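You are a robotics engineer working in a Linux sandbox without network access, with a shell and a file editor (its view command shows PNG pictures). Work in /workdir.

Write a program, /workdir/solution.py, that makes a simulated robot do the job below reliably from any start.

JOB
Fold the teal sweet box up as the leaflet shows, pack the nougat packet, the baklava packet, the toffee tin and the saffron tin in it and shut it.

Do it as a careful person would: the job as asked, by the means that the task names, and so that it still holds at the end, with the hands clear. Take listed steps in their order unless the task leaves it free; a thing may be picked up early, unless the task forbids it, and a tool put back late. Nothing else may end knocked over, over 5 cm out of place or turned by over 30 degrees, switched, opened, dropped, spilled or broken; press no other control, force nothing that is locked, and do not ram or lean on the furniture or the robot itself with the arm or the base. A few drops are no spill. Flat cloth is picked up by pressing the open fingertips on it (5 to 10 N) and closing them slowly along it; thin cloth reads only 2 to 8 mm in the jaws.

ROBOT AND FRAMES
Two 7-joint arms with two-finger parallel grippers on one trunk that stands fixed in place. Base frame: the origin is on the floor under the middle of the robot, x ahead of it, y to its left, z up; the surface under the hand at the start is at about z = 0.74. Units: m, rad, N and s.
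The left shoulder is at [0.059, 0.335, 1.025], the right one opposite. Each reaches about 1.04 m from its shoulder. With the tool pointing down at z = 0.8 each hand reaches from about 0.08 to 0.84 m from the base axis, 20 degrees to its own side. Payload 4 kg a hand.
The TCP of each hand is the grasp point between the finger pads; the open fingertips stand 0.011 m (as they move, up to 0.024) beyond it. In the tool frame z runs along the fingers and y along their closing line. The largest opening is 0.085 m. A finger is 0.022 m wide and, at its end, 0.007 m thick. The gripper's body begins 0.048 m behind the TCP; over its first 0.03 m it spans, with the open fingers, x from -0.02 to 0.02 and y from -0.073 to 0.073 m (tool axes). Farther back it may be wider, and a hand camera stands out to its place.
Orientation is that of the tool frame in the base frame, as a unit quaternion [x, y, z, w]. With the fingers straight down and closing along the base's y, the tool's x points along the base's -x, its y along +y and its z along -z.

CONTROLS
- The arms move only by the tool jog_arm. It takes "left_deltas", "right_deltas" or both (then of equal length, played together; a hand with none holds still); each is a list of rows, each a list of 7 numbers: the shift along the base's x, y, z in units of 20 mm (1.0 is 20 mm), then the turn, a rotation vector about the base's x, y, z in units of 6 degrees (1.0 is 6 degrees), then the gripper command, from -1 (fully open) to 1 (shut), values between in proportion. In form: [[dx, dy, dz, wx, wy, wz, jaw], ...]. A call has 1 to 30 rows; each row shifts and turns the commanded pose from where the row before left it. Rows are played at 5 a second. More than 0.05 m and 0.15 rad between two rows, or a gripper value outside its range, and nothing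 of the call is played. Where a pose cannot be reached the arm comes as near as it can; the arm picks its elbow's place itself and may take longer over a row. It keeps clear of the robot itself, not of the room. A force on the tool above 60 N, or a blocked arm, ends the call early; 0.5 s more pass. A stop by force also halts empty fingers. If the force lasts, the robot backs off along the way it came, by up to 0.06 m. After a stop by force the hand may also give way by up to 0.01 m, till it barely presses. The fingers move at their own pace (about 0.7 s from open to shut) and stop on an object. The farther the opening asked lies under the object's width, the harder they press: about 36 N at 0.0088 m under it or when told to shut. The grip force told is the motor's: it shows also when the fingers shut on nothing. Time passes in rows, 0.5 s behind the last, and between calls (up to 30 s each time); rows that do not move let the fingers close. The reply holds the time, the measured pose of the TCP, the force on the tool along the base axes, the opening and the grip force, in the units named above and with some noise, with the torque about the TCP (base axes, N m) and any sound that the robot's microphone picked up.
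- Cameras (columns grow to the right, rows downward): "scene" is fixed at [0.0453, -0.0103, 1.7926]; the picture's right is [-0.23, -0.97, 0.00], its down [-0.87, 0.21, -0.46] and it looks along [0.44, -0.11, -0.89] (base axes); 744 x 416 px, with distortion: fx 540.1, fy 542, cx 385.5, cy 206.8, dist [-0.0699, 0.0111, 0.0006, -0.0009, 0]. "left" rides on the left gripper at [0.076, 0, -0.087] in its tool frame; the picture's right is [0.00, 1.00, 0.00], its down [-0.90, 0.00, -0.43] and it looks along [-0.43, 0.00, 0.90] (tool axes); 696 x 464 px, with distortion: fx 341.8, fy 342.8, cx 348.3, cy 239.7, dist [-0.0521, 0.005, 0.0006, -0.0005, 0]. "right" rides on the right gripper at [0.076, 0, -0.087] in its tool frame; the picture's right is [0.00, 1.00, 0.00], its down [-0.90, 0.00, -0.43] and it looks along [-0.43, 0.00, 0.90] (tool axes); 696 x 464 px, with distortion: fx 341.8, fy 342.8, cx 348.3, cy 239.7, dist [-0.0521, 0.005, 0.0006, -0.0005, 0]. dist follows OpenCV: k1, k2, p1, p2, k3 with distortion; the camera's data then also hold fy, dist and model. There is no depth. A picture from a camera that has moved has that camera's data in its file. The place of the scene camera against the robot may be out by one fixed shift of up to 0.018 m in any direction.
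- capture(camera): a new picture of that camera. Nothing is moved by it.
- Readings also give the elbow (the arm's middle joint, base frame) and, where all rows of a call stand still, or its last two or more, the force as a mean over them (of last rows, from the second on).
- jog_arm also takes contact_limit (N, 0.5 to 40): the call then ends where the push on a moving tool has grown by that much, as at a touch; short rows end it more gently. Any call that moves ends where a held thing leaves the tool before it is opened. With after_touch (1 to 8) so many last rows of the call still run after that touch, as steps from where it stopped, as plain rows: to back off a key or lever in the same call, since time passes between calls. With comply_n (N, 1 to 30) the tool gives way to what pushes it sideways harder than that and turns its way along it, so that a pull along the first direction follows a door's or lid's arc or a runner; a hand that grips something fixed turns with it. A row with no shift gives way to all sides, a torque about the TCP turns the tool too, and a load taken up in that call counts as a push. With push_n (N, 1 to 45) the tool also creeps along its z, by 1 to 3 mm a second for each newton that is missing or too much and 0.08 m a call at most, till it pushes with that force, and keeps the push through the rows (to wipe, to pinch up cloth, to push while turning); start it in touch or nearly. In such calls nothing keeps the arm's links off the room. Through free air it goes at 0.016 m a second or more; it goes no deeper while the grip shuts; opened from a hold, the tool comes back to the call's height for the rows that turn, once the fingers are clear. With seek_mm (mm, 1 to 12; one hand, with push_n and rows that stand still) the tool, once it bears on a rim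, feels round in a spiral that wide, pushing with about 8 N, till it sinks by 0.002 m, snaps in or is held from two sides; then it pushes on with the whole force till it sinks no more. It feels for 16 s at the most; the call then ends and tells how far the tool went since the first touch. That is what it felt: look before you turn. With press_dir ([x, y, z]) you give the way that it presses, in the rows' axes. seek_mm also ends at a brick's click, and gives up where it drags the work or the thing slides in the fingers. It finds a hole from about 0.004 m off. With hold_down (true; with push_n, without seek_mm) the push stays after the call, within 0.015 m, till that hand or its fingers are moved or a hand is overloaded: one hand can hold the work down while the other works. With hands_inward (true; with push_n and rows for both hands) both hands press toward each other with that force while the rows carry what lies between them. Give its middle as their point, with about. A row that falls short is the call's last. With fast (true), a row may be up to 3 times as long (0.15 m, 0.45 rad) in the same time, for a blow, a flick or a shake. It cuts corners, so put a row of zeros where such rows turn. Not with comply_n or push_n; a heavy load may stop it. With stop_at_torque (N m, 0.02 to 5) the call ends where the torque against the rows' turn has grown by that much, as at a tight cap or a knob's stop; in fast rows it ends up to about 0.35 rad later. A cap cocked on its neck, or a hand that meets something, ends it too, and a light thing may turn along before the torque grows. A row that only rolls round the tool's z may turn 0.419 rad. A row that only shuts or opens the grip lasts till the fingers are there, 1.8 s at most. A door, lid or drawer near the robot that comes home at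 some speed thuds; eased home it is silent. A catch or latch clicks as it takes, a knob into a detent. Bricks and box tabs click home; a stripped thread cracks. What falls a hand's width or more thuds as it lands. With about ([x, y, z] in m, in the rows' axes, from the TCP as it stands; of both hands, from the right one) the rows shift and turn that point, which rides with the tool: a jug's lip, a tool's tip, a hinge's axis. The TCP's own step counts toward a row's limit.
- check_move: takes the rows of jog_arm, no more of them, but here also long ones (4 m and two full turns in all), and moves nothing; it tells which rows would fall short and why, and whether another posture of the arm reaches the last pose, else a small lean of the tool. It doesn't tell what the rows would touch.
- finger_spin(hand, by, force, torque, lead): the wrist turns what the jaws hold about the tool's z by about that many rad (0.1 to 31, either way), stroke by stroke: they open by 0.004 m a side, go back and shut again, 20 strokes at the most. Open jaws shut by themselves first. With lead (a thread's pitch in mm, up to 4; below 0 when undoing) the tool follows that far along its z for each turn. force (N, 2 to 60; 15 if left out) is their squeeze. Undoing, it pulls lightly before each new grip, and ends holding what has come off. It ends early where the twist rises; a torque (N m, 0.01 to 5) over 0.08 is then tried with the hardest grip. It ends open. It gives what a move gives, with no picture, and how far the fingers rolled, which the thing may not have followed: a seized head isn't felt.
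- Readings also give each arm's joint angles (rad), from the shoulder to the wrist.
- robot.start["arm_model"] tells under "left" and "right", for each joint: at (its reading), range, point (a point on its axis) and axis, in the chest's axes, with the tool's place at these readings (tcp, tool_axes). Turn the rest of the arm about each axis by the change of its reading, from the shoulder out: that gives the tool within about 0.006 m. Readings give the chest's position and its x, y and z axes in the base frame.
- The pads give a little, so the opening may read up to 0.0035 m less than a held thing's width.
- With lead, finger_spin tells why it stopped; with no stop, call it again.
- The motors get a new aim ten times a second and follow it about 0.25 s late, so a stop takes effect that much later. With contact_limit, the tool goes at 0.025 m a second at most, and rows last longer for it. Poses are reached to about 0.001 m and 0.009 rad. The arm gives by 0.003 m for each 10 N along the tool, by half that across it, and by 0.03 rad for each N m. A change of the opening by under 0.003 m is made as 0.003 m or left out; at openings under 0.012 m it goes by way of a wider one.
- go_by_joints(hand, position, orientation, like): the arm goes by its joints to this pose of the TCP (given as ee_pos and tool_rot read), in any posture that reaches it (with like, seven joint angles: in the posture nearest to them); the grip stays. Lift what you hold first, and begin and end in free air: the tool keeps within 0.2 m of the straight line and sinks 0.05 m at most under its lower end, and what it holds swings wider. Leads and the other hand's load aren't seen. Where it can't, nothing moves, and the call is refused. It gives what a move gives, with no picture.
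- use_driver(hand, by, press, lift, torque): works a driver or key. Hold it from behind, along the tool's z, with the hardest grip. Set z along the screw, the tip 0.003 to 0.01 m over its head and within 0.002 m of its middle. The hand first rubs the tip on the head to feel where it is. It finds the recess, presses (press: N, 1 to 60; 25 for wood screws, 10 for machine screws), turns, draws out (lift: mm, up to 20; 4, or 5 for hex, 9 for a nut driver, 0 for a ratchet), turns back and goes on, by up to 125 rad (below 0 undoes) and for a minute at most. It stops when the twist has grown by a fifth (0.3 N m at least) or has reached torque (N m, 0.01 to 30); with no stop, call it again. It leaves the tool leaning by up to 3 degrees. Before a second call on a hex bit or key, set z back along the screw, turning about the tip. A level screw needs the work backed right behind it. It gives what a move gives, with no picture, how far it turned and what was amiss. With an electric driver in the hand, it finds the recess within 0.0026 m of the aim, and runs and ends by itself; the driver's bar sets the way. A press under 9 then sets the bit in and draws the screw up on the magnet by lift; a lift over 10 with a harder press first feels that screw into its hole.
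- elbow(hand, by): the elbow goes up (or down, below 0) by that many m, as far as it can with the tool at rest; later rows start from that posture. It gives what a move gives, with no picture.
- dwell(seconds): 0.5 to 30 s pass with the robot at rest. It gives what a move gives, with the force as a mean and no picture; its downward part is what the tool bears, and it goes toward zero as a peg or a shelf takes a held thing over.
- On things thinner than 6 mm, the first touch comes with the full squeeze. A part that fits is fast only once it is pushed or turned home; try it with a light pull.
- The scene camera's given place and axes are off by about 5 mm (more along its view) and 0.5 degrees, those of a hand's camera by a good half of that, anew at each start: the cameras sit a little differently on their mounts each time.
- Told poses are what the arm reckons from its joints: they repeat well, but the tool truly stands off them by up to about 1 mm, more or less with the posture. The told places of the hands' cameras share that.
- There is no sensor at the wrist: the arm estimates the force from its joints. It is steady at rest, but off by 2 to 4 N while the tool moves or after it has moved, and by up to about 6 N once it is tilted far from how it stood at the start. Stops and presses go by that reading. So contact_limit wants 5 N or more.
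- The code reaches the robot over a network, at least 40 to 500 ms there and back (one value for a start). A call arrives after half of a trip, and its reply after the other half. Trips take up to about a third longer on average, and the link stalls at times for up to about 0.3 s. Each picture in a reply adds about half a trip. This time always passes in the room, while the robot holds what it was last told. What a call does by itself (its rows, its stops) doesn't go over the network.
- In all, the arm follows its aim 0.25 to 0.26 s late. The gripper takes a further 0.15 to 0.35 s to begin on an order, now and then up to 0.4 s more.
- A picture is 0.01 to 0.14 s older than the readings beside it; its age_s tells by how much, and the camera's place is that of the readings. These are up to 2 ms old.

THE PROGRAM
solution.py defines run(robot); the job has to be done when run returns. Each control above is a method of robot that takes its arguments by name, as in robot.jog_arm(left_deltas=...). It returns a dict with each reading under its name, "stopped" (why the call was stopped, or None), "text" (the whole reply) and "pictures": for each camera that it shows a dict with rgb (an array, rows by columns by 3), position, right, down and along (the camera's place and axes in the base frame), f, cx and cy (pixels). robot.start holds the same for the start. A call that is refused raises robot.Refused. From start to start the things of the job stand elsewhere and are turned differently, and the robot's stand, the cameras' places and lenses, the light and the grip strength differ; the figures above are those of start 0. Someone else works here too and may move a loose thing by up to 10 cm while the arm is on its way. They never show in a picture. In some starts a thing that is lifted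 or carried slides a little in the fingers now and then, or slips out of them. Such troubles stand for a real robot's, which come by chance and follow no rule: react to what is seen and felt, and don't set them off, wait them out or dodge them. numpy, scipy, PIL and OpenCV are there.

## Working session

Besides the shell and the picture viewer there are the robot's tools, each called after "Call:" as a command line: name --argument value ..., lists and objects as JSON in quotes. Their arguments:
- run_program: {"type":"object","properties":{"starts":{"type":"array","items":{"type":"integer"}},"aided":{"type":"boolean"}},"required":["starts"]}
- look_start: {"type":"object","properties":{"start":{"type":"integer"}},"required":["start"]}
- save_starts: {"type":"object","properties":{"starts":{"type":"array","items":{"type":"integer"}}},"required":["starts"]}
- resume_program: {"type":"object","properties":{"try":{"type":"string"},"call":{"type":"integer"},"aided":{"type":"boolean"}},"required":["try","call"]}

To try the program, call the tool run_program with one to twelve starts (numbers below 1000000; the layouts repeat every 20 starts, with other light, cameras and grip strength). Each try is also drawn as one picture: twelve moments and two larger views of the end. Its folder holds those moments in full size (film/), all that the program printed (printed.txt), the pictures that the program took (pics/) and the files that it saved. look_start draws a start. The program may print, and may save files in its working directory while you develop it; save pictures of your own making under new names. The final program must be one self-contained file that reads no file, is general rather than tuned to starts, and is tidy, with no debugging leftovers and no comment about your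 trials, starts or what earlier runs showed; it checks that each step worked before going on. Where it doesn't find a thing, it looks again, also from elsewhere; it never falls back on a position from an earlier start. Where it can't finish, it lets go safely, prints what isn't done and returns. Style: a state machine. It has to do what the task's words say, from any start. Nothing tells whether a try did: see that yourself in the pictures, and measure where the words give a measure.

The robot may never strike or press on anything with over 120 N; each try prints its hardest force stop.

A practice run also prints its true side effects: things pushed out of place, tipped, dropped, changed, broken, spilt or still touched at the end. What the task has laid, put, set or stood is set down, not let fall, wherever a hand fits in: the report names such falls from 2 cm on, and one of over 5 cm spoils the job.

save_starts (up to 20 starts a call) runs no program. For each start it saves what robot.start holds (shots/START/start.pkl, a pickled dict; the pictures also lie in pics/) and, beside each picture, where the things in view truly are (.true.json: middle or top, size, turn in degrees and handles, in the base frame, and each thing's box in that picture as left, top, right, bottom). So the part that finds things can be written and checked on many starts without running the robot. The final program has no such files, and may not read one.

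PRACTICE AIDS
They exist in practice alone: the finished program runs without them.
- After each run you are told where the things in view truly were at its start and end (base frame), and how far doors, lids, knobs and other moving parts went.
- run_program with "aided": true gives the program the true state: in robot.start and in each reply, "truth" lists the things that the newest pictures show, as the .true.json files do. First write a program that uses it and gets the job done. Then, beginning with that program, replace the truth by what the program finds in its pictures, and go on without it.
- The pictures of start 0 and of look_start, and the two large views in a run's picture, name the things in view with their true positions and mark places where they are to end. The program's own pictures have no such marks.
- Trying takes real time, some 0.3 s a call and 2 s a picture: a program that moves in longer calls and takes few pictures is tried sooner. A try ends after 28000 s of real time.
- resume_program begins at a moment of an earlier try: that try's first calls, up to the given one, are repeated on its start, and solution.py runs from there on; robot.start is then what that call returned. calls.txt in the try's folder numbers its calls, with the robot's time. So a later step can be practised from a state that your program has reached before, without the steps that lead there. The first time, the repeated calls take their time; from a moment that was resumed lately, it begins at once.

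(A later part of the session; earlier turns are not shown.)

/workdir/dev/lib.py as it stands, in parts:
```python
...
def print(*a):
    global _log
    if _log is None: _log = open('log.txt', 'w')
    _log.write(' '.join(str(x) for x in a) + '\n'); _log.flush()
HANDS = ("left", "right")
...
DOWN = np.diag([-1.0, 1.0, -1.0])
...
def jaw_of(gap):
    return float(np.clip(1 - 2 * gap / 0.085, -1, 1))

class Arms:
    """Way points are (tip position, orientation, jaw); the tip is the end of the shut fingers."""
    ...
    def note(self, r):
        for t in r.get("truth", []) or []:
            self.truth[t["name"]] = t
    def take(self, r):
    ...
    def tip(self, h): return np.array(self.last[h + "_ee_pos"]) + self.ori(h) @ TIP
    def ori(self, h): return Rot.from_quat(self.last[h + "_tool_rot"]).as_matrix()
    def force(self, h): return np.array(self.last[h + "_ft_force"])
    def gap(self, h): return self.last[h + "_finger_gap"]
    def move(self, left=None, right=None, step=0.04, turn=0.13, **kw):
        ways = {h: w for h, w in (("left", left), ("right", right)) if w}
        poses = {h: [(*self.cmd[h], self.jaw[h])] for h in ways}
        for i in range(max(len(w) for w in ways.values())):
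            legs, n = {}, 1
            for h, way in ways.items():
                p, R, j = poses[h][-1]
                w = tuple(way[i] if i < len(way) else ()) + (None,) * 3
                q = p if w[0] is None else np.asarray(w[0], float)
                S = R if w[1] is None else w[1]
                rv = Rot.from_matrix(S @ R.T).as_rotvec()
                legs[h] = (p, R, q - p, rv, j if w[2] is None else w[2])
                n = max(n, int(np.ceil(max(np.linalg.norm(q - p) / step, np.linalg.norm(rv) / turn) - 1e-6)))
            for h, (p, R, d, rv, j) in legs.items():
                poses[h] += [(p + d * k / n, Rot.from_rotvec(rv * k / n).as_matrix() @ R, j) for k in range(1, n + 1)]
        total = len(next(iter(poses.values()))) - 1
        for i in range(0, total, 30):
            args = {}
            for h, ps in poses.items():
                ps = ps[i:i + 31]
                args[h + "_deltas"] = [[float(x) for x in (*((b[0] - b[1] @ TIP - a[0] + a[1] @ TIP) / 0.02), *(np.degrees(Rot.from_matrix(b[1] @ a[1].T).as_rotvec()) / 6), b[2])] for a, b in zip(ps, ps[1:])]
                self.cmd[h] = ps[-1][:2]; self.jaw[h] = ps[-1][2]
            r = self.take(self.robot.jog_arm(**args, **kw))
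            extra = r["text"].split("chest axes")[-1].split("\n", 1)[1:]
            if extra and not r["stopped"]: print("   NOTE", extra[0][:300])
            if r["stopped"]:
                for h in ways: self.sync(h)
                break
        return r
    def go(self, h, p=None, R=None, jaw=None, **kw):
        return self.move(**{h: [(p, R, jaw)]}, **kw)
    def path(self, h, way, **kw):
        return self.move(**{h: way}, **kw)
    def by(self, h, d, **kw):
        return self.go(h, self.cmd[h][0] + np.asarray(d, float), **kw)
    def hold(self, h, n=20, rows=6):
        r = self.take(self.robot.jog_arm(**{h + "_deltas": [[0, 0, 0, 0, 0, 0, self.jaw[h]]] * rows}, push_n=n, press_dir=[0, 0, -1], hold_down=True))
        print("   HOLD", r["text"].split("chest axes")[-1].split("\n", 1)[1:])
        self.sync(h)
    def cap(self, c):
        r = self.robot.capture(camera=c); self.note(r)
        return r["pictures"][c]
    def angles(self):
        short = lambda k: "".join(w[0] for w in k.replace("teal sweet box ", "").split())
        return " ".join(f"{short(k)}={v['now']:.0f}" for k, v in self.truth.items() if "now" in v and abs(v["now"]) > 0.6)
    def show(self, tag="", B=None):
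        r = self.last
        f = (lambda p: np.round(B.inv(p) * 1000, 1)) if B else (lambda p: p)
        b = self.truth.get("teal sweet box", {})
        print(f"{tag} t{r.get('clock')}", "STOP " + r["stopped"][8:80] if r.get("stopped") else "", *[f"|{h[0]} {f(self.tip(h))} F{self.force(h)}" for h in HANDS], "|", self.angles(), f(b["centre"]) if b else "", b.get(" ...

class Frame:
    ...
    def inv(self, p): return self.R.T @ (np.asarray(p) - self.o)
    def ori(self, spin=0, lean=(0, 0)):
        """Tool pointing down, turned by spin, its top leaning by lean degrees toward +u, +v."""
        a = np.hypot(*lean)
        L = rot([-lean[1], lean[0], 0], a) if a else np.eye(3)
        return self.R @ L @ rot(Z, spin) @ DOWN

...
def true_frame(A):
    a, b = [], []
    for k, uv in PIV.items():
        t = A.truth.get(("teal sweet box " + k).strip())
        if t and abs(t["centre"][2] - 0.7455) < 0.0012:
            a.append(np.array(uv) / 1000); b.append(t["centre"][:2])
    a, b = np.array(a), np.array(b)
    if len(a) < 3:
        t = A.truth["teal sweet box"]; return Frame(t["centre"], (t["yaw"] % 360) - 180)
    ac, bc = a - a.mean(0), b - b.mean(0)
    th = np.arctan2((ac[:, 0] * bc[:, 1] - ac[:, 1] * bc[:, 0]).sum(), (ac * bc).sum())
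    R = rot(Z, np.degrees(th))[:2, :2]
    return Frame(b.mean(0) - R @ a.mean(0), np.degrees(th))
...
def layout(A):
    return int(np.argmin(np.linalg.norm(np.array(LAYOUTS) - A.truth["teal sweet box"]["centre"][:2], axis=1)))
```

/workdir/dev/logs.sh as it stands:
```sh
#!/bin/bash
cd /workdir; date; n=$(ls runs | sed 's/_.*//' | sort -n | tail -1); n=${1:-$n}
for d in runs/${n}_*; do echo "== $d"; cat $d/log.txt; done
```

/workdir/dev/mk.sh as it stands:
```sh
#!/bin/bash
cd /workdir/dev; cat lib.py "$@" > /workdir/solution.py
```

```bash
/workdir/dev/logs.sh | sed 's/|l [^|]*|r/|r/'
```

```text
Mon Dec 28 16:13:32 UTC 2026
== runs/005_start0
0 [0.4927 -0.02704 0.744] -1.8017707893933839 16
above t6.1  |r [-184.9 -10.9 12.2] F[0.6 0.3 -2.2] |  [0.3 0 1] 178.0 0
   HOLD []
lpress t8.3  |r [-185.4 -10.8 12.7] F[-0.3 0.3 -2.3] |  [0.3 0 1] 178.0 0
rtouch t11.0 STOP in row 10 (right hand): the force on the tool changed by as much as was  |r [-184.7 -10.9 -3.9] F[-1.5 -0.9 -0.7] |  [0.3 0 1] 178.0 0
free pre 6 t13.0  |r [-179.7 -9.2 -3.8] F[-30.9 -0.5 4] |  [0.2 0.2 1] 178.0 0
edge t14.2  |r [-180.1 -9 -3.5] F[-42.5 -1 8.4] |  [0.2 0.2 1] 178.0 0
arc4 t15.3  |r [-180 -9.1 -3.5] F[-42.6 0.1 1.5] |  [0.3 -0.8 1] 178.0 0
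arc8 t16.3  |r [-173.6 -10.1 -3.3] F[-36.8 -0.3 -3.9] |  [6.3 -0.6 1] 178.0 0
arc12 t17.9  |r [-173.6 -10.2 -3.2] F[-36.4 1.2 -11.9] |  [6.3 -0.6 1] 178.0 0
released t19.1  |r [-185.3 -9.5 -1.5] F[0.3 -0.1 -1.5] |  [9.3 -1.5 1] 178.0 0
free pre 10 t21.2  |r [-176.8 -9.5 -0.2] F[0.2 -1.4 5.5] |  [1.5 -0.4 1] 178.0 0
   NOTE stops so far: 1, the hardest at 60 N
edge t23.7  |r [-153.6 -8.5 0] F[-16.3 0.1 13] |  [1.5 -0.4 1] 178.0 0
   NOTE stops so far: 1, the hardest at 60 N
arc4 t24.7  |r [-151.4 -8.9 0.1] F[-11.9 -1.7 6] |  [2.5 -0.3 1] 178.0 0
   NOTE stops so far: 1, the hardest at 60 N
arc8 t25.8  |r [-147.7 -10.4 -0.1] F[-5.7 -0.8 -0.8] |  [6.5 -1.1 1] 179.0 0
   NOTE stops so far: 1, the hardest at 60 N
arc12 t26.8  |r [-146.4 -11.1 2.2] F[-4.1 -0.4 -1.1] | rs=2 [7.5 -1.1 1] 179.0 0
   NOTE stops so far: 1, the hardest at 60 N
arc16 t28.6  |r [-144.7 -9.8 6.6] F[-0.2 -1.1 -2.2] | rs=1 [7.5 -1.1 1] 179.0 0
   NOTE stops so far: 1, the hardest at 60 N
arc21 t29.6  |r [-143.5 -10.1 10.5] F[0 -0.2 -3.8] | rs=1 [7.5 -1.1 1] 179.0 0
   NOTE stops so far: 1, the hardest at 60 N
arc27 t30.6  |r [-141.4 -10.6 15.2] F[-0.4 -0.3 -2.5] | rs=1 [7.5 -1.1 1] 179.0 0
   NOTE stops so far: 1, the hardest at 60 N
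arc35 t31.9  |r [-138 -9.3 20.3] F[-0.8 0.7 -2.9] | rs=1 [7.5 -1.1 1] 179.0 0
   NOTE stops so far: 1, the hardest at 60 N
arc45 t33.1  |r [-132.8 -9.8 27] F[-0.7 -0.7 -3.4] | rs=1 [7.5 -1.1 1] 179.0 0
   NOTE stops so far: 1, the hardest at 60 N
released t34.4  |r [-187.4 -10.1 -3.5] F[-1.1 -0.1 0.5] | rs=1 [7.5 -1.1 1] 179.0 0
   NOTE stops so far: 1, the hardest at 60 N
free pre 14 t36.4  |r [-180.7 -9 -3.8] F[-30.6 -0.3 11.4] | rs=1 [5.3 -0.3 1] 179.0 0
   NOTE stops so far: 1, the hardest at 60 N
edge t38.0  |r [-159.7 -8 -3.7] F[-27.9 0.8 9.5] | rs=1 [26.4 -1.4 1] 178.0 0
   NOTE stops so far: 1, the hardest at 60 N
arc4 t39.1  |r [-155.5 -8.6 -3.9] F[-21.5 4.7 1.4] | rs=1 [30.4 -2.2 1] 178.0 0
   NOTE stops so far: 1, the hardest at 60 N
arc8 t40.1  |r [-152.3 -9.7 -3.4] F[-14.9 4.1 -7.6] | rs=1 [33.5 -3.1 1] 178.0 0
   NOTE stops so far: 1, the hardest at 60 N
arc12 t41.1  |r [-144.3 -9.4 2.8] F[0.1 2.8 0.9] | rs=1 [34.5 -3 1] 178.0 0
   NOTE stops so far: 1, the hardest at 60 N
arc16 t42.2  |r [-139.9 -10.2 7] F[0.4 -1.3 -4.3] | rs=1 [34.5 -3 1] 178.0 0
   NOTE stops so far: 1, the hardest at 60 N
arc21 t43.2  |r [-139.3 -9.8 10] F[-0.6 -0.6 -2.3] | rs=1 [34.5 -3 1] 178.0 0
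   NOTE stops so far: 1, the hardest at 60 N
arc27 t44.2  |r [-137 -9.3 14.7] F[0.8 -1.1 -2.4] | rs=1 [34.5 -3 1] 178.0 0
   NOTE stops so far: 1, the hardest at 60 N
arc35 t45.5  |r [-133.6 -9.7 20.6] F[-0.1 -1.7 -1.5] | rs=1 [34.5 -3 1] 178.0 0
   NOTE stops so far: 1, the hardest at 60 N
arc45 t46.7  |r [-127.8 -9.8 26.9] F[-0.6 -1.3 -2] | rs=1 [34.5 -3 1] 178.0 0
   NOTE stops so far: 1, the hardest at 60 N
released t48.1  |r [-187 -10 -4.2] F[-0.8 0.3 -1.4] | rs=1 [34.5 -3 1] 178.0 0
   NOTE stops so far: 1, the hardest at 60 N
free pre 18 t50.3  |r [-178.3 -12.3 -3.9] F[-27.8 -4.6 12.6] | rs=1 [6.4 -0.4 1] 178.0 0
   NOTE stops so far: 1, the hardest at 60 N
edge t52.1  |r [-155.1 -8.1 -3.8] F[-28.8 1.4 11.9] | rs=1 [28.4 -0.3 1] 177.0 0
   NOTE stops so far: 1, the hardest at 60 N
arc4 t53.1  |r [-152.8 -8.3 -3.6] F[-23.9 3.4 2.5] | rs=1 [30.4 -0.1 1] 177.0 0
   NOTE stops so far: 1, the hardest at 60 N
arc8 t54.3  |r [-149.4 -9.2 -3.5] F[-17.8 3.3 -6] | rs=1 [34.5 -0.8 1] 177.0 0
   NOTE stops so far: 1, the hardest at 60 N
arc12 t55.4  |r [-146.1 -9.6 -2] F[-13.2 1.5 -8.3] | rs=1 [37.6 -1.5 1] 177.0 0
   NOTE stops so far: 1, the hardest at 60 N
arc16 t56.4  |r [-135.8 -9.8 5.9] F[0 0.9 -2.2] | rs=1 [37.6 -1.5 1] 177.0 0
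   NOTE stops so far: 1, the hardest at 60 N
arc21 t57.5  |r [-134.9 -10.2 10.1] F[-0.3 0.1 -2.7] | rs=1 [37.6 -1.5 1] 177.0 0
   NOTE stops so far: 1, the hardest at 60 N
arc27 t58.5  |r [-133.3 -10.2 14.6] F[-0.9 -1.7 -2.3] | rs=1 [37.6 -1.5 1] 177.0 0
   NOTE stops so far: 1, the hardest at 60 N
arc35 t59.8  |r [-129.3 -10.2 20.3] F[-0.1 -0.6 -2.4] | rs=1 [37.6 -1.5 1] 177.0 0
   NOTE stops so far: 1, the hardest at 60 N
arc45 t61.0  |r [-124 -10.6 26.5] F[-2 0.1 -2] | rs=1 [37.6 -1.5 1] 177.0 0
   NOTE stops so far: 1, the hardest at 60 N
released t62.3  |r [-187.2 -9.7 -3.3] F[-1.3 0.4 -0.8] | rs=1 [37.6 -1.5 1] 177.0 0
   NOTE stops so far: 1, the hardest at 60 N
free pre 22 t64.4  |r [-172.9 -12.1 -3.9] F[-18.7 -4.6 9.6] | rs=1 [10.5 -0.4 1] 177.0 0
   NOTE stops so far: 1, the hardest at 60 N
edge t66.5  |r [-172.9 -11.7 -3.1] F[-39.1 -2.6 16.1] | rs=1 [10.5 -0.4 1] 177.0 0
   NOTE stops so far: 1, the hardest at 60 N
arc4 t67.5  |r [-172.8 -11.7 -3.1] F[-38.7 -1.9 10.9] | rs=1 [10.5 -0.4 1] 177.0 0
   NOTE stops so far: 1, the hardest at 60 N
arc8 t68.6  |r [-172.9 -11.7 -3.1] F[-38.3 0.5 2] | rs=1 [10.5 -0.4 1] 177.0 0
arc12 t70.1 STOP in row 2 (right hand): the arm was blocked (hand on something outside);  |r [-172.9 -11.7 -2.8] F[-2.1 -0.2 1.6] | rs=1 [10.5 -0.4 1] 177.0 0
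arc16 t74.2 STOP in row 15 (right hand): the arm was blocked (hand on something outside); |r [-172.3 -14.3 -0.7] F[-0.4 0.1 -3.1] | rs=1 [10.8 -2.4 1] 177.0 0
   NOTE stops so far: 3, the hardest at 60 N
arc21 t78.1  |r [-128.9 -9.4 13.8] F[-1.3 -1.1 -2.8] | rs=1 [11.9 -3.2 1] 178.0 0
   NOTE stops so far: 3, the hardest at 60 N
arc27 t79.1  |r [-126.6 -9.3 17.8] F[-1.7 -1.4 -2.1] | rs=1 [11.9 -3.2 1] 178.0 0
   NOTE stops so far: 3, the hardest at 60 N
arc35 t80.3  |r [-123.2 -9.5 23.6] F[0.6 0.9 -2.7] | rs=1 [11.9 -3.2 1] 178.0 0
   NOTE stops so far: 3, the hardest at 60 N
arc45 t81.5  |r [-117.7 -9.2 30.3] F[-0.4 1.1 -2.2] | rs=1 [11.9 -3.2 1] 178.0 0
   NOTE stops so far: 3, the hardest at 60 N
released t82.8  |r [-184.9 -9.5 -0.5] F[1.3 -0.8 0.6] | rs=1 [11.9 -3.2 1] 178.0 0
== runs/005_start15
15 [0.5343 0.09915 0.744] -0.5743597930405054 17
above t7.4  |r [-154.8 -11.2 11.7] F[1.6 -0.5 -0.5] |  [-0.3 -0.2 1] 179.0 0
   HOLD []
lpress t10.0  |r [-155.3 -11 12.3] F[1.6 -0.4 -0.5] |  [-0.3 -0.2 1] 179.0 0
rtouch t12.6 STOP in row 8 (right hand): the force on the tool changed by as much as was a |r [-154.8 -11.1 2.2] F[1.9 0.6 0.1] |  [-0.3 -0.2 1] 179.0 0
free pre 6 t15.2  |r [-136.8 -9.9 2.7] F[0.3 -0.6 1.4] |  [0.6 -0 1] 179.0 0
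edge t16.7  |r [-129.9 -10.2 2.7] F[-6.5 -2.4 3] |  [0.6 -0 1] 179.0 0
arc4 t18.1  |r [-129.8 -10.2 2.9] F[-6.4 -1.2 -1.2] |  [0.6 -0 1] 179.0 0
arc8 t19.7  |r [-129.4 -10.2 6.1] F[-6.5 -1.5 -2.1] | rs=4 [0.6 -0 1] 179.0 0
arc12 t22.3  |r [-128.7 -10.5 8.5] F[-6 -0.8 -3.6] | rs=7 [0.6 -1 1] 180.0 0
arc16 t23.6  |r [-128.2 -10.7 11.2] F[-5.5 -0.1 -4.9] | rs=10 [0.6 -1 1] 180.0 0
arc21 t25.0  |r [-127.1 -11 14.6] F[-7 -0.3 -5.3] | rs=14 [1.6 -1 1] 180.0 0
arc27 t27.0  |r [-119.1 -8.8 23.9] F[1.1 -0.4 -0.9] |  [1.6 -1 1] 180.0 0
released t28.6  |r [-185.1 -8.6 4.6] F[-0.2 -1.6 0.4] |  [1.6 -1 1] 180.0 0
free pre 10 t31.5  |r [-135.6 -8.7 3] F[-0.1 -0.6 1.6] |  [0.7 -0.4 1] 180.0 0
edge t33.2  |r [-129 -8.3 2.5] F[-12 -0.6 3] |  [0.7 -0.4 1] 180.0 0
arc4 t34.6  |r [-128.9 -8.3 2.4] F[-11.4 0.6 -1.6] |  [0.7 -0.4 1] 180.0 0
arc8 t36.0  |r [-128.5 -8.3 5.1] F[-11.2 -0.7 -2] | rs=3 [0.7 -0.4 1] 180.0 0
arc12 t37.3  |r [-128.1 -8.4 7.8] F[-10.2 -0.8 -1.1] | rs=6 [0.7 -0.4 1] 180.0 0
arc16 t38.7  |r [-127.3 -8.6 10.5] F[-11 -1.3 -2.2] | rs=10 [1.7 -0.4 1] 180.0 0
arc21 t40.0  |r [-126.1 -8.8 14.3] F[-10.7 -0.8 -1.9] | rs=14 [1.7 -0.4 1] 180.0 0
arc27 t41.4  |r [-124.3 -8.5 19.7] F[-12.4 -0.9 -1.2] | rs=21 [1.7 -0.4 1] 180.0 0
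arc35 t42.9  |r [-120.9 -8.7 26.1] F[-12.7 -3 0] | rs=30 [1.7 -0.4 1] 180.0 0
arc45 t44.4  |r [-114.1 -8.7 35.1] F[-13.3 -3.8 4] | rs=43 [1.7 -0.4 1] 180.0 0
released t45.9  |r [-184.4 -8.2 4] F[1.3 -0.5 -0.3] | rs=17 [1.7 -0.4 1] 180.0 0
push60 t48.9  |r [-109.4 -8 29.6] F[-3.2 -1.3 0.2] | rs=68 [2.7 -0.4 1] 180.0 0
  back t50.9  |r [-169 -8.8 4.6] F[1.5 -0.6 -0.6] | rs=33 [2.7 -0.4 1] 180.0 0
push90 t53.4  |r [-87.3 -7.8 28.5] F[-3.7 0.6 -0.9] | rs=119 [2.7 -0.4 1] 180.0 0
  back t55.6  |r [-168.8 -8.6 4.3] F[1.3 -0.2 -1.1] | rs=60 [2.7 -0.4 1] 180.0 0
push110 t58.4  |r [-75.6 -7.9 30.2] F[-1.5 1 1.2] | rs=127 [2.7 -1.4 1] 180.0 0
  back t60.7  |r [-169.2 -8.8 4.2] F[0.6 -0.5 -1.1] | rs=63 [2.7 -1.4 1] 180.0 0
push130 t63.6  |r [-62.2 -8 31.6] F[-0.1 0 2.9] | rs=124 [2.7 -1.4 1] 180.0 0
  back t66.3  |r [-169.4 -8.3 4.5] F[0.1 -0.6 -1.2] | rs=52 [2.7 -1.4 1] 180.0 0
push145 t69.5  |r [-51.6 -7.4 30.3] F[-8.6 -0.5 0.9] | rfe=-4 rbe=-4 rs=137 [2.7 -1.4 1] 180.0 0
  back t72.0  |r [-168.7 -8.8 4.5] F[1.1 0.8 0.7] | rfe=-1 rbe=-1 rs=57 [2.7 -1.4 1] 180.0 0
  later t78.0  |r [-168.3 -8.8 5] F[1.4 0.7 0.6] | rfe=-1 rbe=-1 rs=57 [2.7 -1.4 1] 180.0 0
== runs/005_start17
17 [0.4981 -0.002823 0.744] -2.612821772451482 16
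above t6.1  |r [-184.6 -9.6 11.5] F[-1 -2.5 0.8] |  [-0.1 -0.2 1] 177.0 0
   HOLD []
lpress t8.3  |r [-185.1 -9.5 11.9] F[-1.1 -2.5 0.8] |  [-0.1 -0.2 1] 177.0 0
rtouch t10.9 STOP in row 10 (right hand): the force on the tool changed by as much as was  |r [-185.1 -9.7 -4.4] F[-2.6 -0.1 4.3] |  [-0.1 -0.2 1] 177.0 0
free pre 6 t12.8  |r [-175.6 -9.7 -3.9] F[-32 -2 9.6] |  [-0.3 -0.3 1] 177.0 0
edge t14.0  |r [-175.6 -9.8 -3.7] F[-33.3 4 7.2] |  [-0.3 -0.3 1] 177.0 0
arc4 t14.9  |r [-175.5 -9.8 -3.7] F[-34 5 0.7] |  [0.7 -0.3 1] 177.0 0
arc8 t16.1  |r [-170.5 -11.2 -3.3] F[-33.5 2.8 -5.9] |  [4.8 -1.1 1] 178.0 0
arc12 t17.4  |r [-170.6 -11.2 -3.3] F[-34.4 3.8 -11.8] |  [4.8 -1.1 1] 178.0 0
released t18.6  |r [-184.7 -10 -2.2] F[-0.8 0.7 2] |  [6.8 -2 1] 178.0 0
free pre 10 t20.5  |r [-157.9 -8.4 -0.5] F[-4.6 -0.7 11] |  [1.6 -0.6 1] 178.0 0
edge t21.9  |r [-147.5 -8.2 -0.5] F[-14.3 -0.6 12.8] |  [1.6 -0.6 1] 178.0 0
arc4 t22.9  |r [-146.8 -8 -0.3] F[-12.4 2.5 4] |  [1.6 -0.6 1] 178.0 0
arc8 t23.9  |r [-146.5 -8.3 0.9] F[-11.7 3.1 1.2] | rs=2 [1.6 -0.6 1] 178.0 0
arc12 t24.9  |r [-146.2 -8.4 3.2] F[-11.3 2.7 0.2] | rs=5 [1.6 -0.6 1] 178.0 0
arc16 t25.9  |r [-145.6 -8.5 6.1] F[-13.5 0.7 -0.2] | rs=8 [1.6 -0.6 1] 178.0 0
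arc21 t26.8  |r [-144.9 -8.3 9.7] F[-13.6 0.4 1] | rs=12 [2.6 -0.5 1] 178.0 0
arc27 t27.8  |r [-143.3 -8.5 14.4] F[-14.6 1.9 1.4] | rs=18 [2.6 -0.5 1] 178.0 0
arc35 t29.0  |r [-140.5 -8.6 20.8] F[-13.3 0.3 2.9] | rs=27 [2.6 -0.5 1] 178.0 0
arc45 t30.2  |r [-134.6 -8.6 29.4] F[-15.2 0.6 5.8] | rs=39 [2.6 -0.5 1] 178.0 0
released t31.6  |r [-184.6 -9.6 -2.1] F[-2.4 0 1.3] | rs=15 [2.6 -0.5 1] 178.0 0
push60 t33.6  |r [-131.5 -8.2 25.2] F[-9.7 -0.8 5.9] | rs=59 [2.6 -0.5 1] 178.0 0
  back t35.0  |r [-169.1 -9.4 -0.5] F[-1 -0.4 8.2] | rs=26 [2.6 -0.5 1] 178.0 0
push90 t37.0  |r [-106.8 -8.5 24] F[-5.4 1.4 4.3] | rs=90 [2.6 -0.5 1] 178.0 0
  back t38.6  |r [-168.8 -9.9 -0.5] F[-0.7 -1.7 4.8] | rs=43 [2.6 -0.5 1] 178.0 0
push110 t40.5  |r [-97.7 -8.9 22.5] F[-5.8 0.2 0.2] | rs=106 [2.6 -0.5 1] 178.0 0
  back t42.3  |r [-169.2 -9.6 -0.4] F[-0.5 -1.3 8.8] | rs=52 [2.6 -0.5 1] 178.0 0
push130 t44.5  |r [-85.1 -9.8 22.5] F[-6.4 -0.2 3] | rs=126 [2.6 -0.5 1] 178.0 0
  back t46.7  |r [-169.4 -9.8 -0.4] F[-1.3 -0.6 4.7] | rs=63 [2.6 -0.5 1] 178.0 0
push145 t49.0  |r [-73.2 -8.5 24.3] F[-13.6 -0.7 5.9] | rfe=-5 rs=138 rbe=-5 [2.6 -0.5 1] 178.0 0
  back t51.0  |r [-169.2 -9.2 -0.5] F[-0.6 -1.4 8] | rs=69 [2.6 -0.5 1] 178.0 0
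  later t56.6  |r [-169.3 -9.5 -0.4] F[-2.3 -0.9 6.3] | rs=69 [2.6 -0.5 1] 178.0 0
```

```bash
cd /workdir/dev
python3 - <<'EOF'
s=open('lib.py').read()
s=s.replace('''        for t in r.get("truth", []) or []:
            self.truth[t["name"]] = t''','''        self.live = {t["name"] for t in r.get("truth", []) or []}
        for t in r.get("truth", []) or []:
            self.truth[t["name"]] = t''')
s=s.replace('''f"{short(k)}={v['now']:.0f}" for''','''f"{short(k)}={v['now']:.0f}" + ("" if k in self.live else "?") for''')
s=s.replace('''            if extra and not r["stopped"]: print("   NOTE", extra[0][:300])''','''            extra = [e for e in "".join(extra).split("\\n") if e and not e.startswith("stop")]
            if extra: print("   NOTE", " / ".join(extra)[:400])''')
s=s.replace('''        print("   HOLD", r["text"].split("chest axes")[-1].split("\\n", 1)[1:])
''','')
s=s.replace('''*[f"|{h[0]} {f(self.tip(h))} F{self.force(h)}" for h in HANDS]''','''*[f"|{h[0]} {f(self.tip(h))} F{self.force(h)}" + (f" g{self.gap(h)*1000:.1f}" if self.jaw[h] < 1 or self.gap(h) > 0.001 else "") for h in hands]''')
s=s.replace('''def show(self, tag="", B=None):''','''def show(self, tag="", B=None, hands=HANDS):''')
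s=s.replace('''r["stopped"][8:80]''','''r["stopped"][8:60]''')
s=s.replace('''        if t and abs(t["centre"][2] - 0.7455) < 0.0012:''','''        if t and t["name"] in A.live and abs(t["centre"][2] - 0.7455) < 0.0012:''')
open('lib.py','w').write(s)
EOF
cat > st.py <<'EOF'

def sind(a): return np.sin(np.radians(a))
def cosd(a): return np.cos(np.radians(a))
SHOULDER = {"left": np.array([0.059, 0.335, 1.025]), "right": np.array([0.059, -0.335, 1.025])}
def stretch(h, p, R):
    return np.linalg.norm(p - 0.334 * R[:, 2] - SHOULDER[h])
def lean_for(B, h, uvw, spin, lean=(0, 0), most=0.705):
    """Least extra lean toward the robot that brings the point into reach."""
    for a in range(0, 40):
        if stretch(h, B(uvw), B.ori(spin, (lean[0] - a, lean[1]))) < most: break
    return (lean[0] - a, lean[1])

def edge_lift(A, B, h, hinge, out, L, spin, lean, pre=10, top=55, tag=""):
    """hinge: (u, v) on the crease, out: unit direction to the free edge."""
    out = np.array([*out, 0.0]); H = np.array([*hinge, 0.0])
    R = B.ori(spin, lean)
    tilt = np.dot(lean, out[:2])
    half = 7 * cosd(tilt) + 3 * max(0, -np.tan(np.radians(tilt)))
    rise = 7 * abs(sind(tilt))
    def arc(a, push, z0): return B(H + out * (L * cosd(a) + half - push) + Z * (z0 + L * sind(a)))
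    A.path(h, [(arc(0, -4, 75), R, 1), (arc(0, -4, rise + 5), R)]); A.show(tag + " above", B, [h])
    A.by(h, [0, 0, -0.012], step=0.002, contact_limit=6); A.show(tag + " touch", B, [h])
    z0 = B.inv(A.tip(h))[2] * 1000
    A.go(h, arc(0, pre, z0), step=0.004); A.show(tag + " edge", B, [h])
    A.path(h, [(arc(a, pre, z0),) for a in np.linspace(0, 25, 6)[1:]]); A.show(tag + " 25", B, [h])
    A.path(h, [(arc(a, pre * min(1, (100 - a) / 60), z0),) for a in np.linspace(25, top, 6)[1:]]); A.show(tag + " top", B, [h])
    A.path(h, [(arc(0, -6, z0 + L * sind(top)),), (arc(0, -5, z0 + 3),)], step=0.02); A.show(tag + " released", B, [h])
    return arc, half, z0

def fold_side(A, B, s):
    h, V = "left", 30
    lean = lean_for(B, h, (s * 155, V, 0), 270)
    print("lean", lean)
    arc, half, z0 = edge_lift(A, B, h, (s * 96.5, V), (s, 0), 47, 270, lean, tag=f"side{s}")
    R = B.ori(270, lean)
    A.path(h, [(B(s * 146, V, z0 + 8),), (B(s * 136, V, z0 + 19),), (B(s * 118, V, z0 + 27),), (B(s * 100, V, z0 + 28),), (B(s * 76, V, z0 + 25),)], step=0.012); A.show("over", B, [h])
    A.path(h, [(B(s * 95, V, 60),), (B(s * 95, V, 85),)]); A.show("off", B)

def fold_ear(A, B, h, s, e, spin):
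    """s: side (+1 far), e: end (+1 front)."""
    lean = lean_for(B, h, (s * 135, e * 130, 8), spin)
    R = B.ori(spin, lean)
    c = 106 if e > 0 else 99
    pts = [(c + 27, 130), (c, 133), (c - 25, 124), (c - 42, 103), (60, 78), (64, 60), (73, 54)]
    A.path(h, [(B(s * pts[0][0], e * pts[0][1], 85), R, 1), (B(s * pts[0][0], e * pts[0][1], 9),)]); A.show(f"ear{s}{e} down", B, [h])
    for grp in (pts[1:4], pts[4:6], pts[6:]):
        A.path(h, [(B(s * u, e * v, 9),) for u, v in grp], step=0.015); A.show("  ear", B, [h])
    A.path(h, [(B(s * 66, e * 54, 30),), (B(s * 62, e * 54, 90),)]); A.show("  ear off", B, [h])

def bite_pose(B, vo, zo, lean, g, spin=180, u=0):
    d = 57.1 - np.sqrt(57.1 ** 2 - (g / 2 - 4.9) ** 2)
    v = vo - g / 2 * cosd(lean) - d * sind(lean); z = zo + g / 2 * sind(lean) - d * cosd(lean)
    return (B(u, v, z), B.ori(spin, (0, lean)), jaw_of(g / 1000))
EOF
cat > e5.py <<'EOF'

def run(robot):
    A = Arms(robot)
    k = layout(A)
    A.move(left=[(A.tip("left") + [0, 0.1, 0], None, 1)], right=[(A.tip("right") + [0, -0.1, 0], None, 1)])
    A.cap("scene")
    B = true_frame(A); print(k, B.o, B.yaw, len(A.truth))
    RR = B.ori(90, (-8, -30))
    A.move(left=[(B(-60, 150, 200), B.ori(135)), (B(-150, 30, 100), B.ori(270))], right=[(B(0, -60, 120), RR), (B(0, -20, 11), RR)]); A.show("above", B)
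    A.hold("right", 40, 8); A.show("press", B)
    fold_side(A, B, -1)
    B = true_frame(A); print(B.o, B.yaw)
    A.path("left", [(B(0, 70, 95),)])
    fold_side(A, B, 1)
    B = true_frame(A); print(B.o, B.yaw)
    A.go("left", B(100, 120, 90), B.ori(180, (-10, 0)))
    fold_ear(A, B, "left", 1, 1, 180)
    fold_ear(A, B, "left", -1, 1, 180)
    B = true_frame(A); print(B.o, B.yaw)
    h = "left"
    arc, half, z0 = edge_lift(A, B, h, (0, 143), (0, 1), 51, 180, (0, 0), pre=7, top=65, tag="front")
    for v, z, lean in ((190, 10, 10), (172, 24, 25), (150, 36, 35), (125, 42, 35), (108, 42, 35), (99, 42, 35)):
        A.go(h, B(0, v, z), B.ori(180, (0, lean)), step=0.012); A.show("raise", B, [h])
    A.go(h, B(0, 180, 55)); A.show("free", B)
    A.cap("right"); A.cap("left"); A.cap("scene")
EOF
./mk.sh st.py e5.py
```

```text
(no output)
```

Call:
run_program --starts '[0,7]' --aided true

```text
start 0: the program ran to its end; ended at 86 s after 49 calls; force stops 0; side effects: none; picture: runs/006_start0/film.png
truly, at the start (base frame, m): teal sweet box middle [0.493, -0.027, 0.745], turned 178.0 degrees; nougat packet middle [0.588, 0.276, 0.754], turned -2.0 degrees; teal sweet box inside top [0.493, -0.029, 0.747], turned 178.0 degrees; baklava packet middle [0.361, -0.489, 0.753], turned -121.0 degrees; toffee tin middle [0.412, 0.365, 0.749], turned 15.0 degrees; saffron tin middle [0.612, -0.437, 0.753], turned -107.0 degrees; teal sweet box inner wall middle [0.498, 0.143, 0.745], turned to 0.0 degrees (shut 90.0, open 0.0); teal sweet box wall top middle [0.497, 0.116, 0.745], turned to -0.0 degrees (shut 90.0, open 0.0); teal sweet box front wall middle [0.496, 0.089, 0.745], turned to -0.0 degrees (shut 90.0, open 0.0); teal sweet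 box left front ear middle [0.617, 0.086, 0.745], turned to -0.0 degrees (shut 90.0, open 0.0); teal sweet box right front ear middle [0.376, 0.094, 0.745], turned to -0.0 degrees (shut 90.0, open 0.0); teal sweet box lid middle [0.486, -0.253, 0.745], turned to 0.0 degrees (shut 90.0, open 0.0); teal sweet box back wall middle [0.489, -0.143, 0.745], turned to -0.0 degrees (shut 90.0, open 0.0); teal sweet box left lid wing middle [0.596, -0.26, 0.745], turned to 0.0 degrees (shut 90.0, open 0.0); teal sweet box right lid wing middle [0.375, -0.253, 0.745], turned to 0.0 degrees (shut 90.0, open 0.0); teal sweet box lid flap middle [0.482, -0.359, 0.745], turned to 0.0 degrees (shut 90.0, open 0.0)
truly, at the end (base frame, m): teal sweet box middle [0.493, -0.027, 0.745], turned 178.0 degrees; nougat packet middle [0.588, 0.276, 0.754], turned -2.0 degrees; teal sweet box inside top [0.493, -0.029, 0.747], turned 178.0 degrees; baklava packet middle [0.361, -0.489, 0.753], turned -121.0 degrees; toffee tin middle [0.412, 0.365, 0.749], turned 15.0 degrees; grey work mat middle [0.491, -0.087, 0.742], turned -92.0 degrees; teal sweet box back wall middle [0.489, -0.143, 0.745], turned to -0.0 degrees (shut 90.0, open 0.0); teal sweet box right back ear middle [0.369, -0.139, 0.745], turned to 0.0 degrees (shut 90.0, open 0.0); teal sweet box left back ear middle [0.609, -0.146, 0.745], turned to 0.0 degrees (shut 90.0, open 0.0); teal sweet box right side middle [0.372, -0.023, 0.745], turned to 0.0 degrees (shut 90.0, open 0.0); teal sweet box left side middle [0.613, -0.031, 0.745], turned to 0.0 degrees (shut 90.0, open 0.0); teal sweet box lid middle [0.486, -0.253, 0.745], turned to 0.0 degrees (shut 90.0, open 0.0); teal sweet box inner wall middle [0.498, 0.143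, 0.745], turned to 0.0 degrees (shut 90.0, open 0.0); teal sweet box right lid wing middle [0.375, -0.253, 0.745], turned to 0.0 degrees (shut 90.0, open 0.0); teal sweet box front wall middle [0.496, 0.089, 0.745], turned to -0.0 degrees (shut 90.0, open 0.0); teal sweet box left lid wing middle [0.596, -0.26, 0.745], turned to 0.0 degrees (shut 90.0, open 0.0)
truly, parts that move: teal sweet box inner wall turns from 90 (shut) to 0 (open) degrees: 0 at the start, 0 to 0 on the way, 0 at the end; teal sweet box wall top turns from 90 (shut) to 0 (open) degrees: -0 at the start, -0 to -0 on the way, -0 at the end; teal sweet box front wall turns from 90 (shut) to 0 (open) degrees: -0 at the start, -0 to -0 on the way, -0 at the end; teal sweet box left front ear turns from 90 (shut) to 0 (open) degrees: -0 at the start, -0 to -0 on the way, -0 at the end; teal sweet box right front ear turns from 90 (shut) to 0 (open) degrees: -0 at the start, -0 to -0 on the way, -0 at the end; teal sweet box lid turns from 90 (shut) to 0 (open) degrees: 0 at the start, 0 to 0 on the way, 0 at the end; teal sweet box back wall turns from 90 (shut) to 0 (open) degrees: -0 at the start, -0 to -0 on the way, -0 at the end; teal sweet box left lid wing turns from 90 (shut) to 0 (open) degrees: 0 at the start, 0 to 0 on the way, 0 at the end

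start 7: the program ran to its end; ended at 86 s after 50 calls; force stops 0; side effects: none; picture: runs/006_start7/film.png
truly, at the start (base frame, m): teal sweet box middle [0.656, 0.044, 0.745], turned 179.0 degrees; nougat packet middle [0.564, 0.391, 0.753], turned -37.0 degrees; teal sweet box inside top [0.656, 0.042, 0.747], turned 179.0 degrees; baklava packet middle [0.486, -0.383, 0.754], turned 114.0 degrees; toffee tin middle [0.724, 0.28, 0.753], turned -132.0 degrees; saffron tin middle [0.571, -0.39, 0.753], turned -74.0 degrees; teal sweet box right lid wing middle [0.543, -0.184, 0.745], turned to 0.0 degrees (shut 90.0, open 0.0); teal sweet box right back ear middle [0.535, -0.07, 0.745], turned to 0.0 degrees (shut 90.0, open 0.0); teal sweet box inner wall middle [0.658, 0.214, 0.745], turned to 0.0 degrees (shut 90.0, open 0.0); teal sweet box lid middle [0.654, -0.182, 0.745], turned to 0.0 degrees (shut 90.0, open 0.0); teal sweet box right front ear middle [0.537, 0.163, 0.745], turned to -0.0 degrees (shut 90.0, open 0.0); teal sweet box wall top middle [0.658, 0.187, 0.745], turned to -0.0 degrees (shut 90.0, open 0.0); teal sweet box front wall middle [0.658, 0.16, 0.745], turned to -0.0 degrees (shut 90.0, open 0.0); teal sweet box back wall middle [0.655, -0.072, 0.745], turned to -0.0 degrees (shut 90.0, open 0.0); teal sweet box lid flap middle [0.653, -0.288, 0.745], turned to 0.0 degrees (shut 90.0, open 0.0); grey work mat middle [0.656, -0.016, 0.742], turned -91.0 degrees
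truly, at the end (base frame, m): teal sweet box middle [0.656, 0.044, 0.745], turned 179.0 degrees; nougat packet middle [0.564, 0.391, 0.753], turned -37.0 degrees; teal sweet box inside top [0.656, 0.042, 0.747], turned 179.0 degrees; baklava packet middle [0.486, -0.383, 0.754], turned 114.0 degrees; toffee tin middle [0.724, 0.28, 0.753], turned -132.0 degrees; teal sweet box back wall middle [0.655, -0.072, 0.745], turned to -0.0 degrees (shut 90.0, open 0.0); teal sweet box right back ear middle [0.535, -0.07, 0.745], turned to 0.0 degrees (shut 90.0, open 0.0); grey work mat middle [0.656, -0.016, 0.742], turned -91.0 degrees; teal sweet box lid middle [0.654, -0.182, 0.745], turned to 0.0 degrees (shut 90.0, open 0.0); teal sweet box right lid wing middle [0.543, -0.184, 0.745], turned to 0.0 degrees (shut 90.0, open 0.0); teal sweet box right side middle [0.536, 0.045, 0.745], turned to 0.0 degrees (shut 90.0, open 0.0); teal sweet box left back ear middle [0.776, -0.073, 0.745], turned to 0.0 degrees (shut 90.0, open 0.0); teal sweet box left lid wing middle [0.765, -0.187, 0.745], turned to 0.0 degrees (shut 90.0, open 0.0); teal sweet box left side middle [0.777, 0.043, 0.745], turned to 0.0 degrees (shut 90.0, open 0.0); teal sweet box lid flap middle [0.653, -0.288, 0.745], turned to 0.0 degrees (shut 90.0, open 0.0); teal sweet box front wall middle [0.658, 0.16, 0.745], turned to -0.0 degrees (shut 90.0, open 0.0)
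truly, parts that move: teal sweet box right lid wing turns from 90 (shut) to 0 (open) degrees: 0 at the start, 0 to 0 on the way, 0 at the end; teal sweet box right back ear turns from 90 (shut) to 0 (open) degrees: 0 at the start, 0 to 0 on the way, 0 at the end; teal sweet box inner wall turns from 90 (shut) to 0 (open) degrees: 0 at the start, 0 to 0 on the way, 0 at the end; teal sweet box lid turns from 90 (shut) to 0 (open) degrees: 0 at the start, 0 to 0 on the way, 0 at the end; teal sweet box right front ear turns from 90 (shut) to 0 (open) degrees: -0 at the start, -0 to -0 on the way, -0 at the end; teal sweet box wall top turns from 90 (shut) to 0 (open) degrees: -0 at the start, -0 to -0 on the way, -0 at the end; teal sweet box front wall turns from 90 (shut) to 0 (open) degrees: -0 at the start, -0 to -0 on the way, -0 at the end; teal sweet box back wall turns from 90 (shut) to 0 (open) degrees: -0 at the start, -0 to -0 on the way, -0 at the end
```

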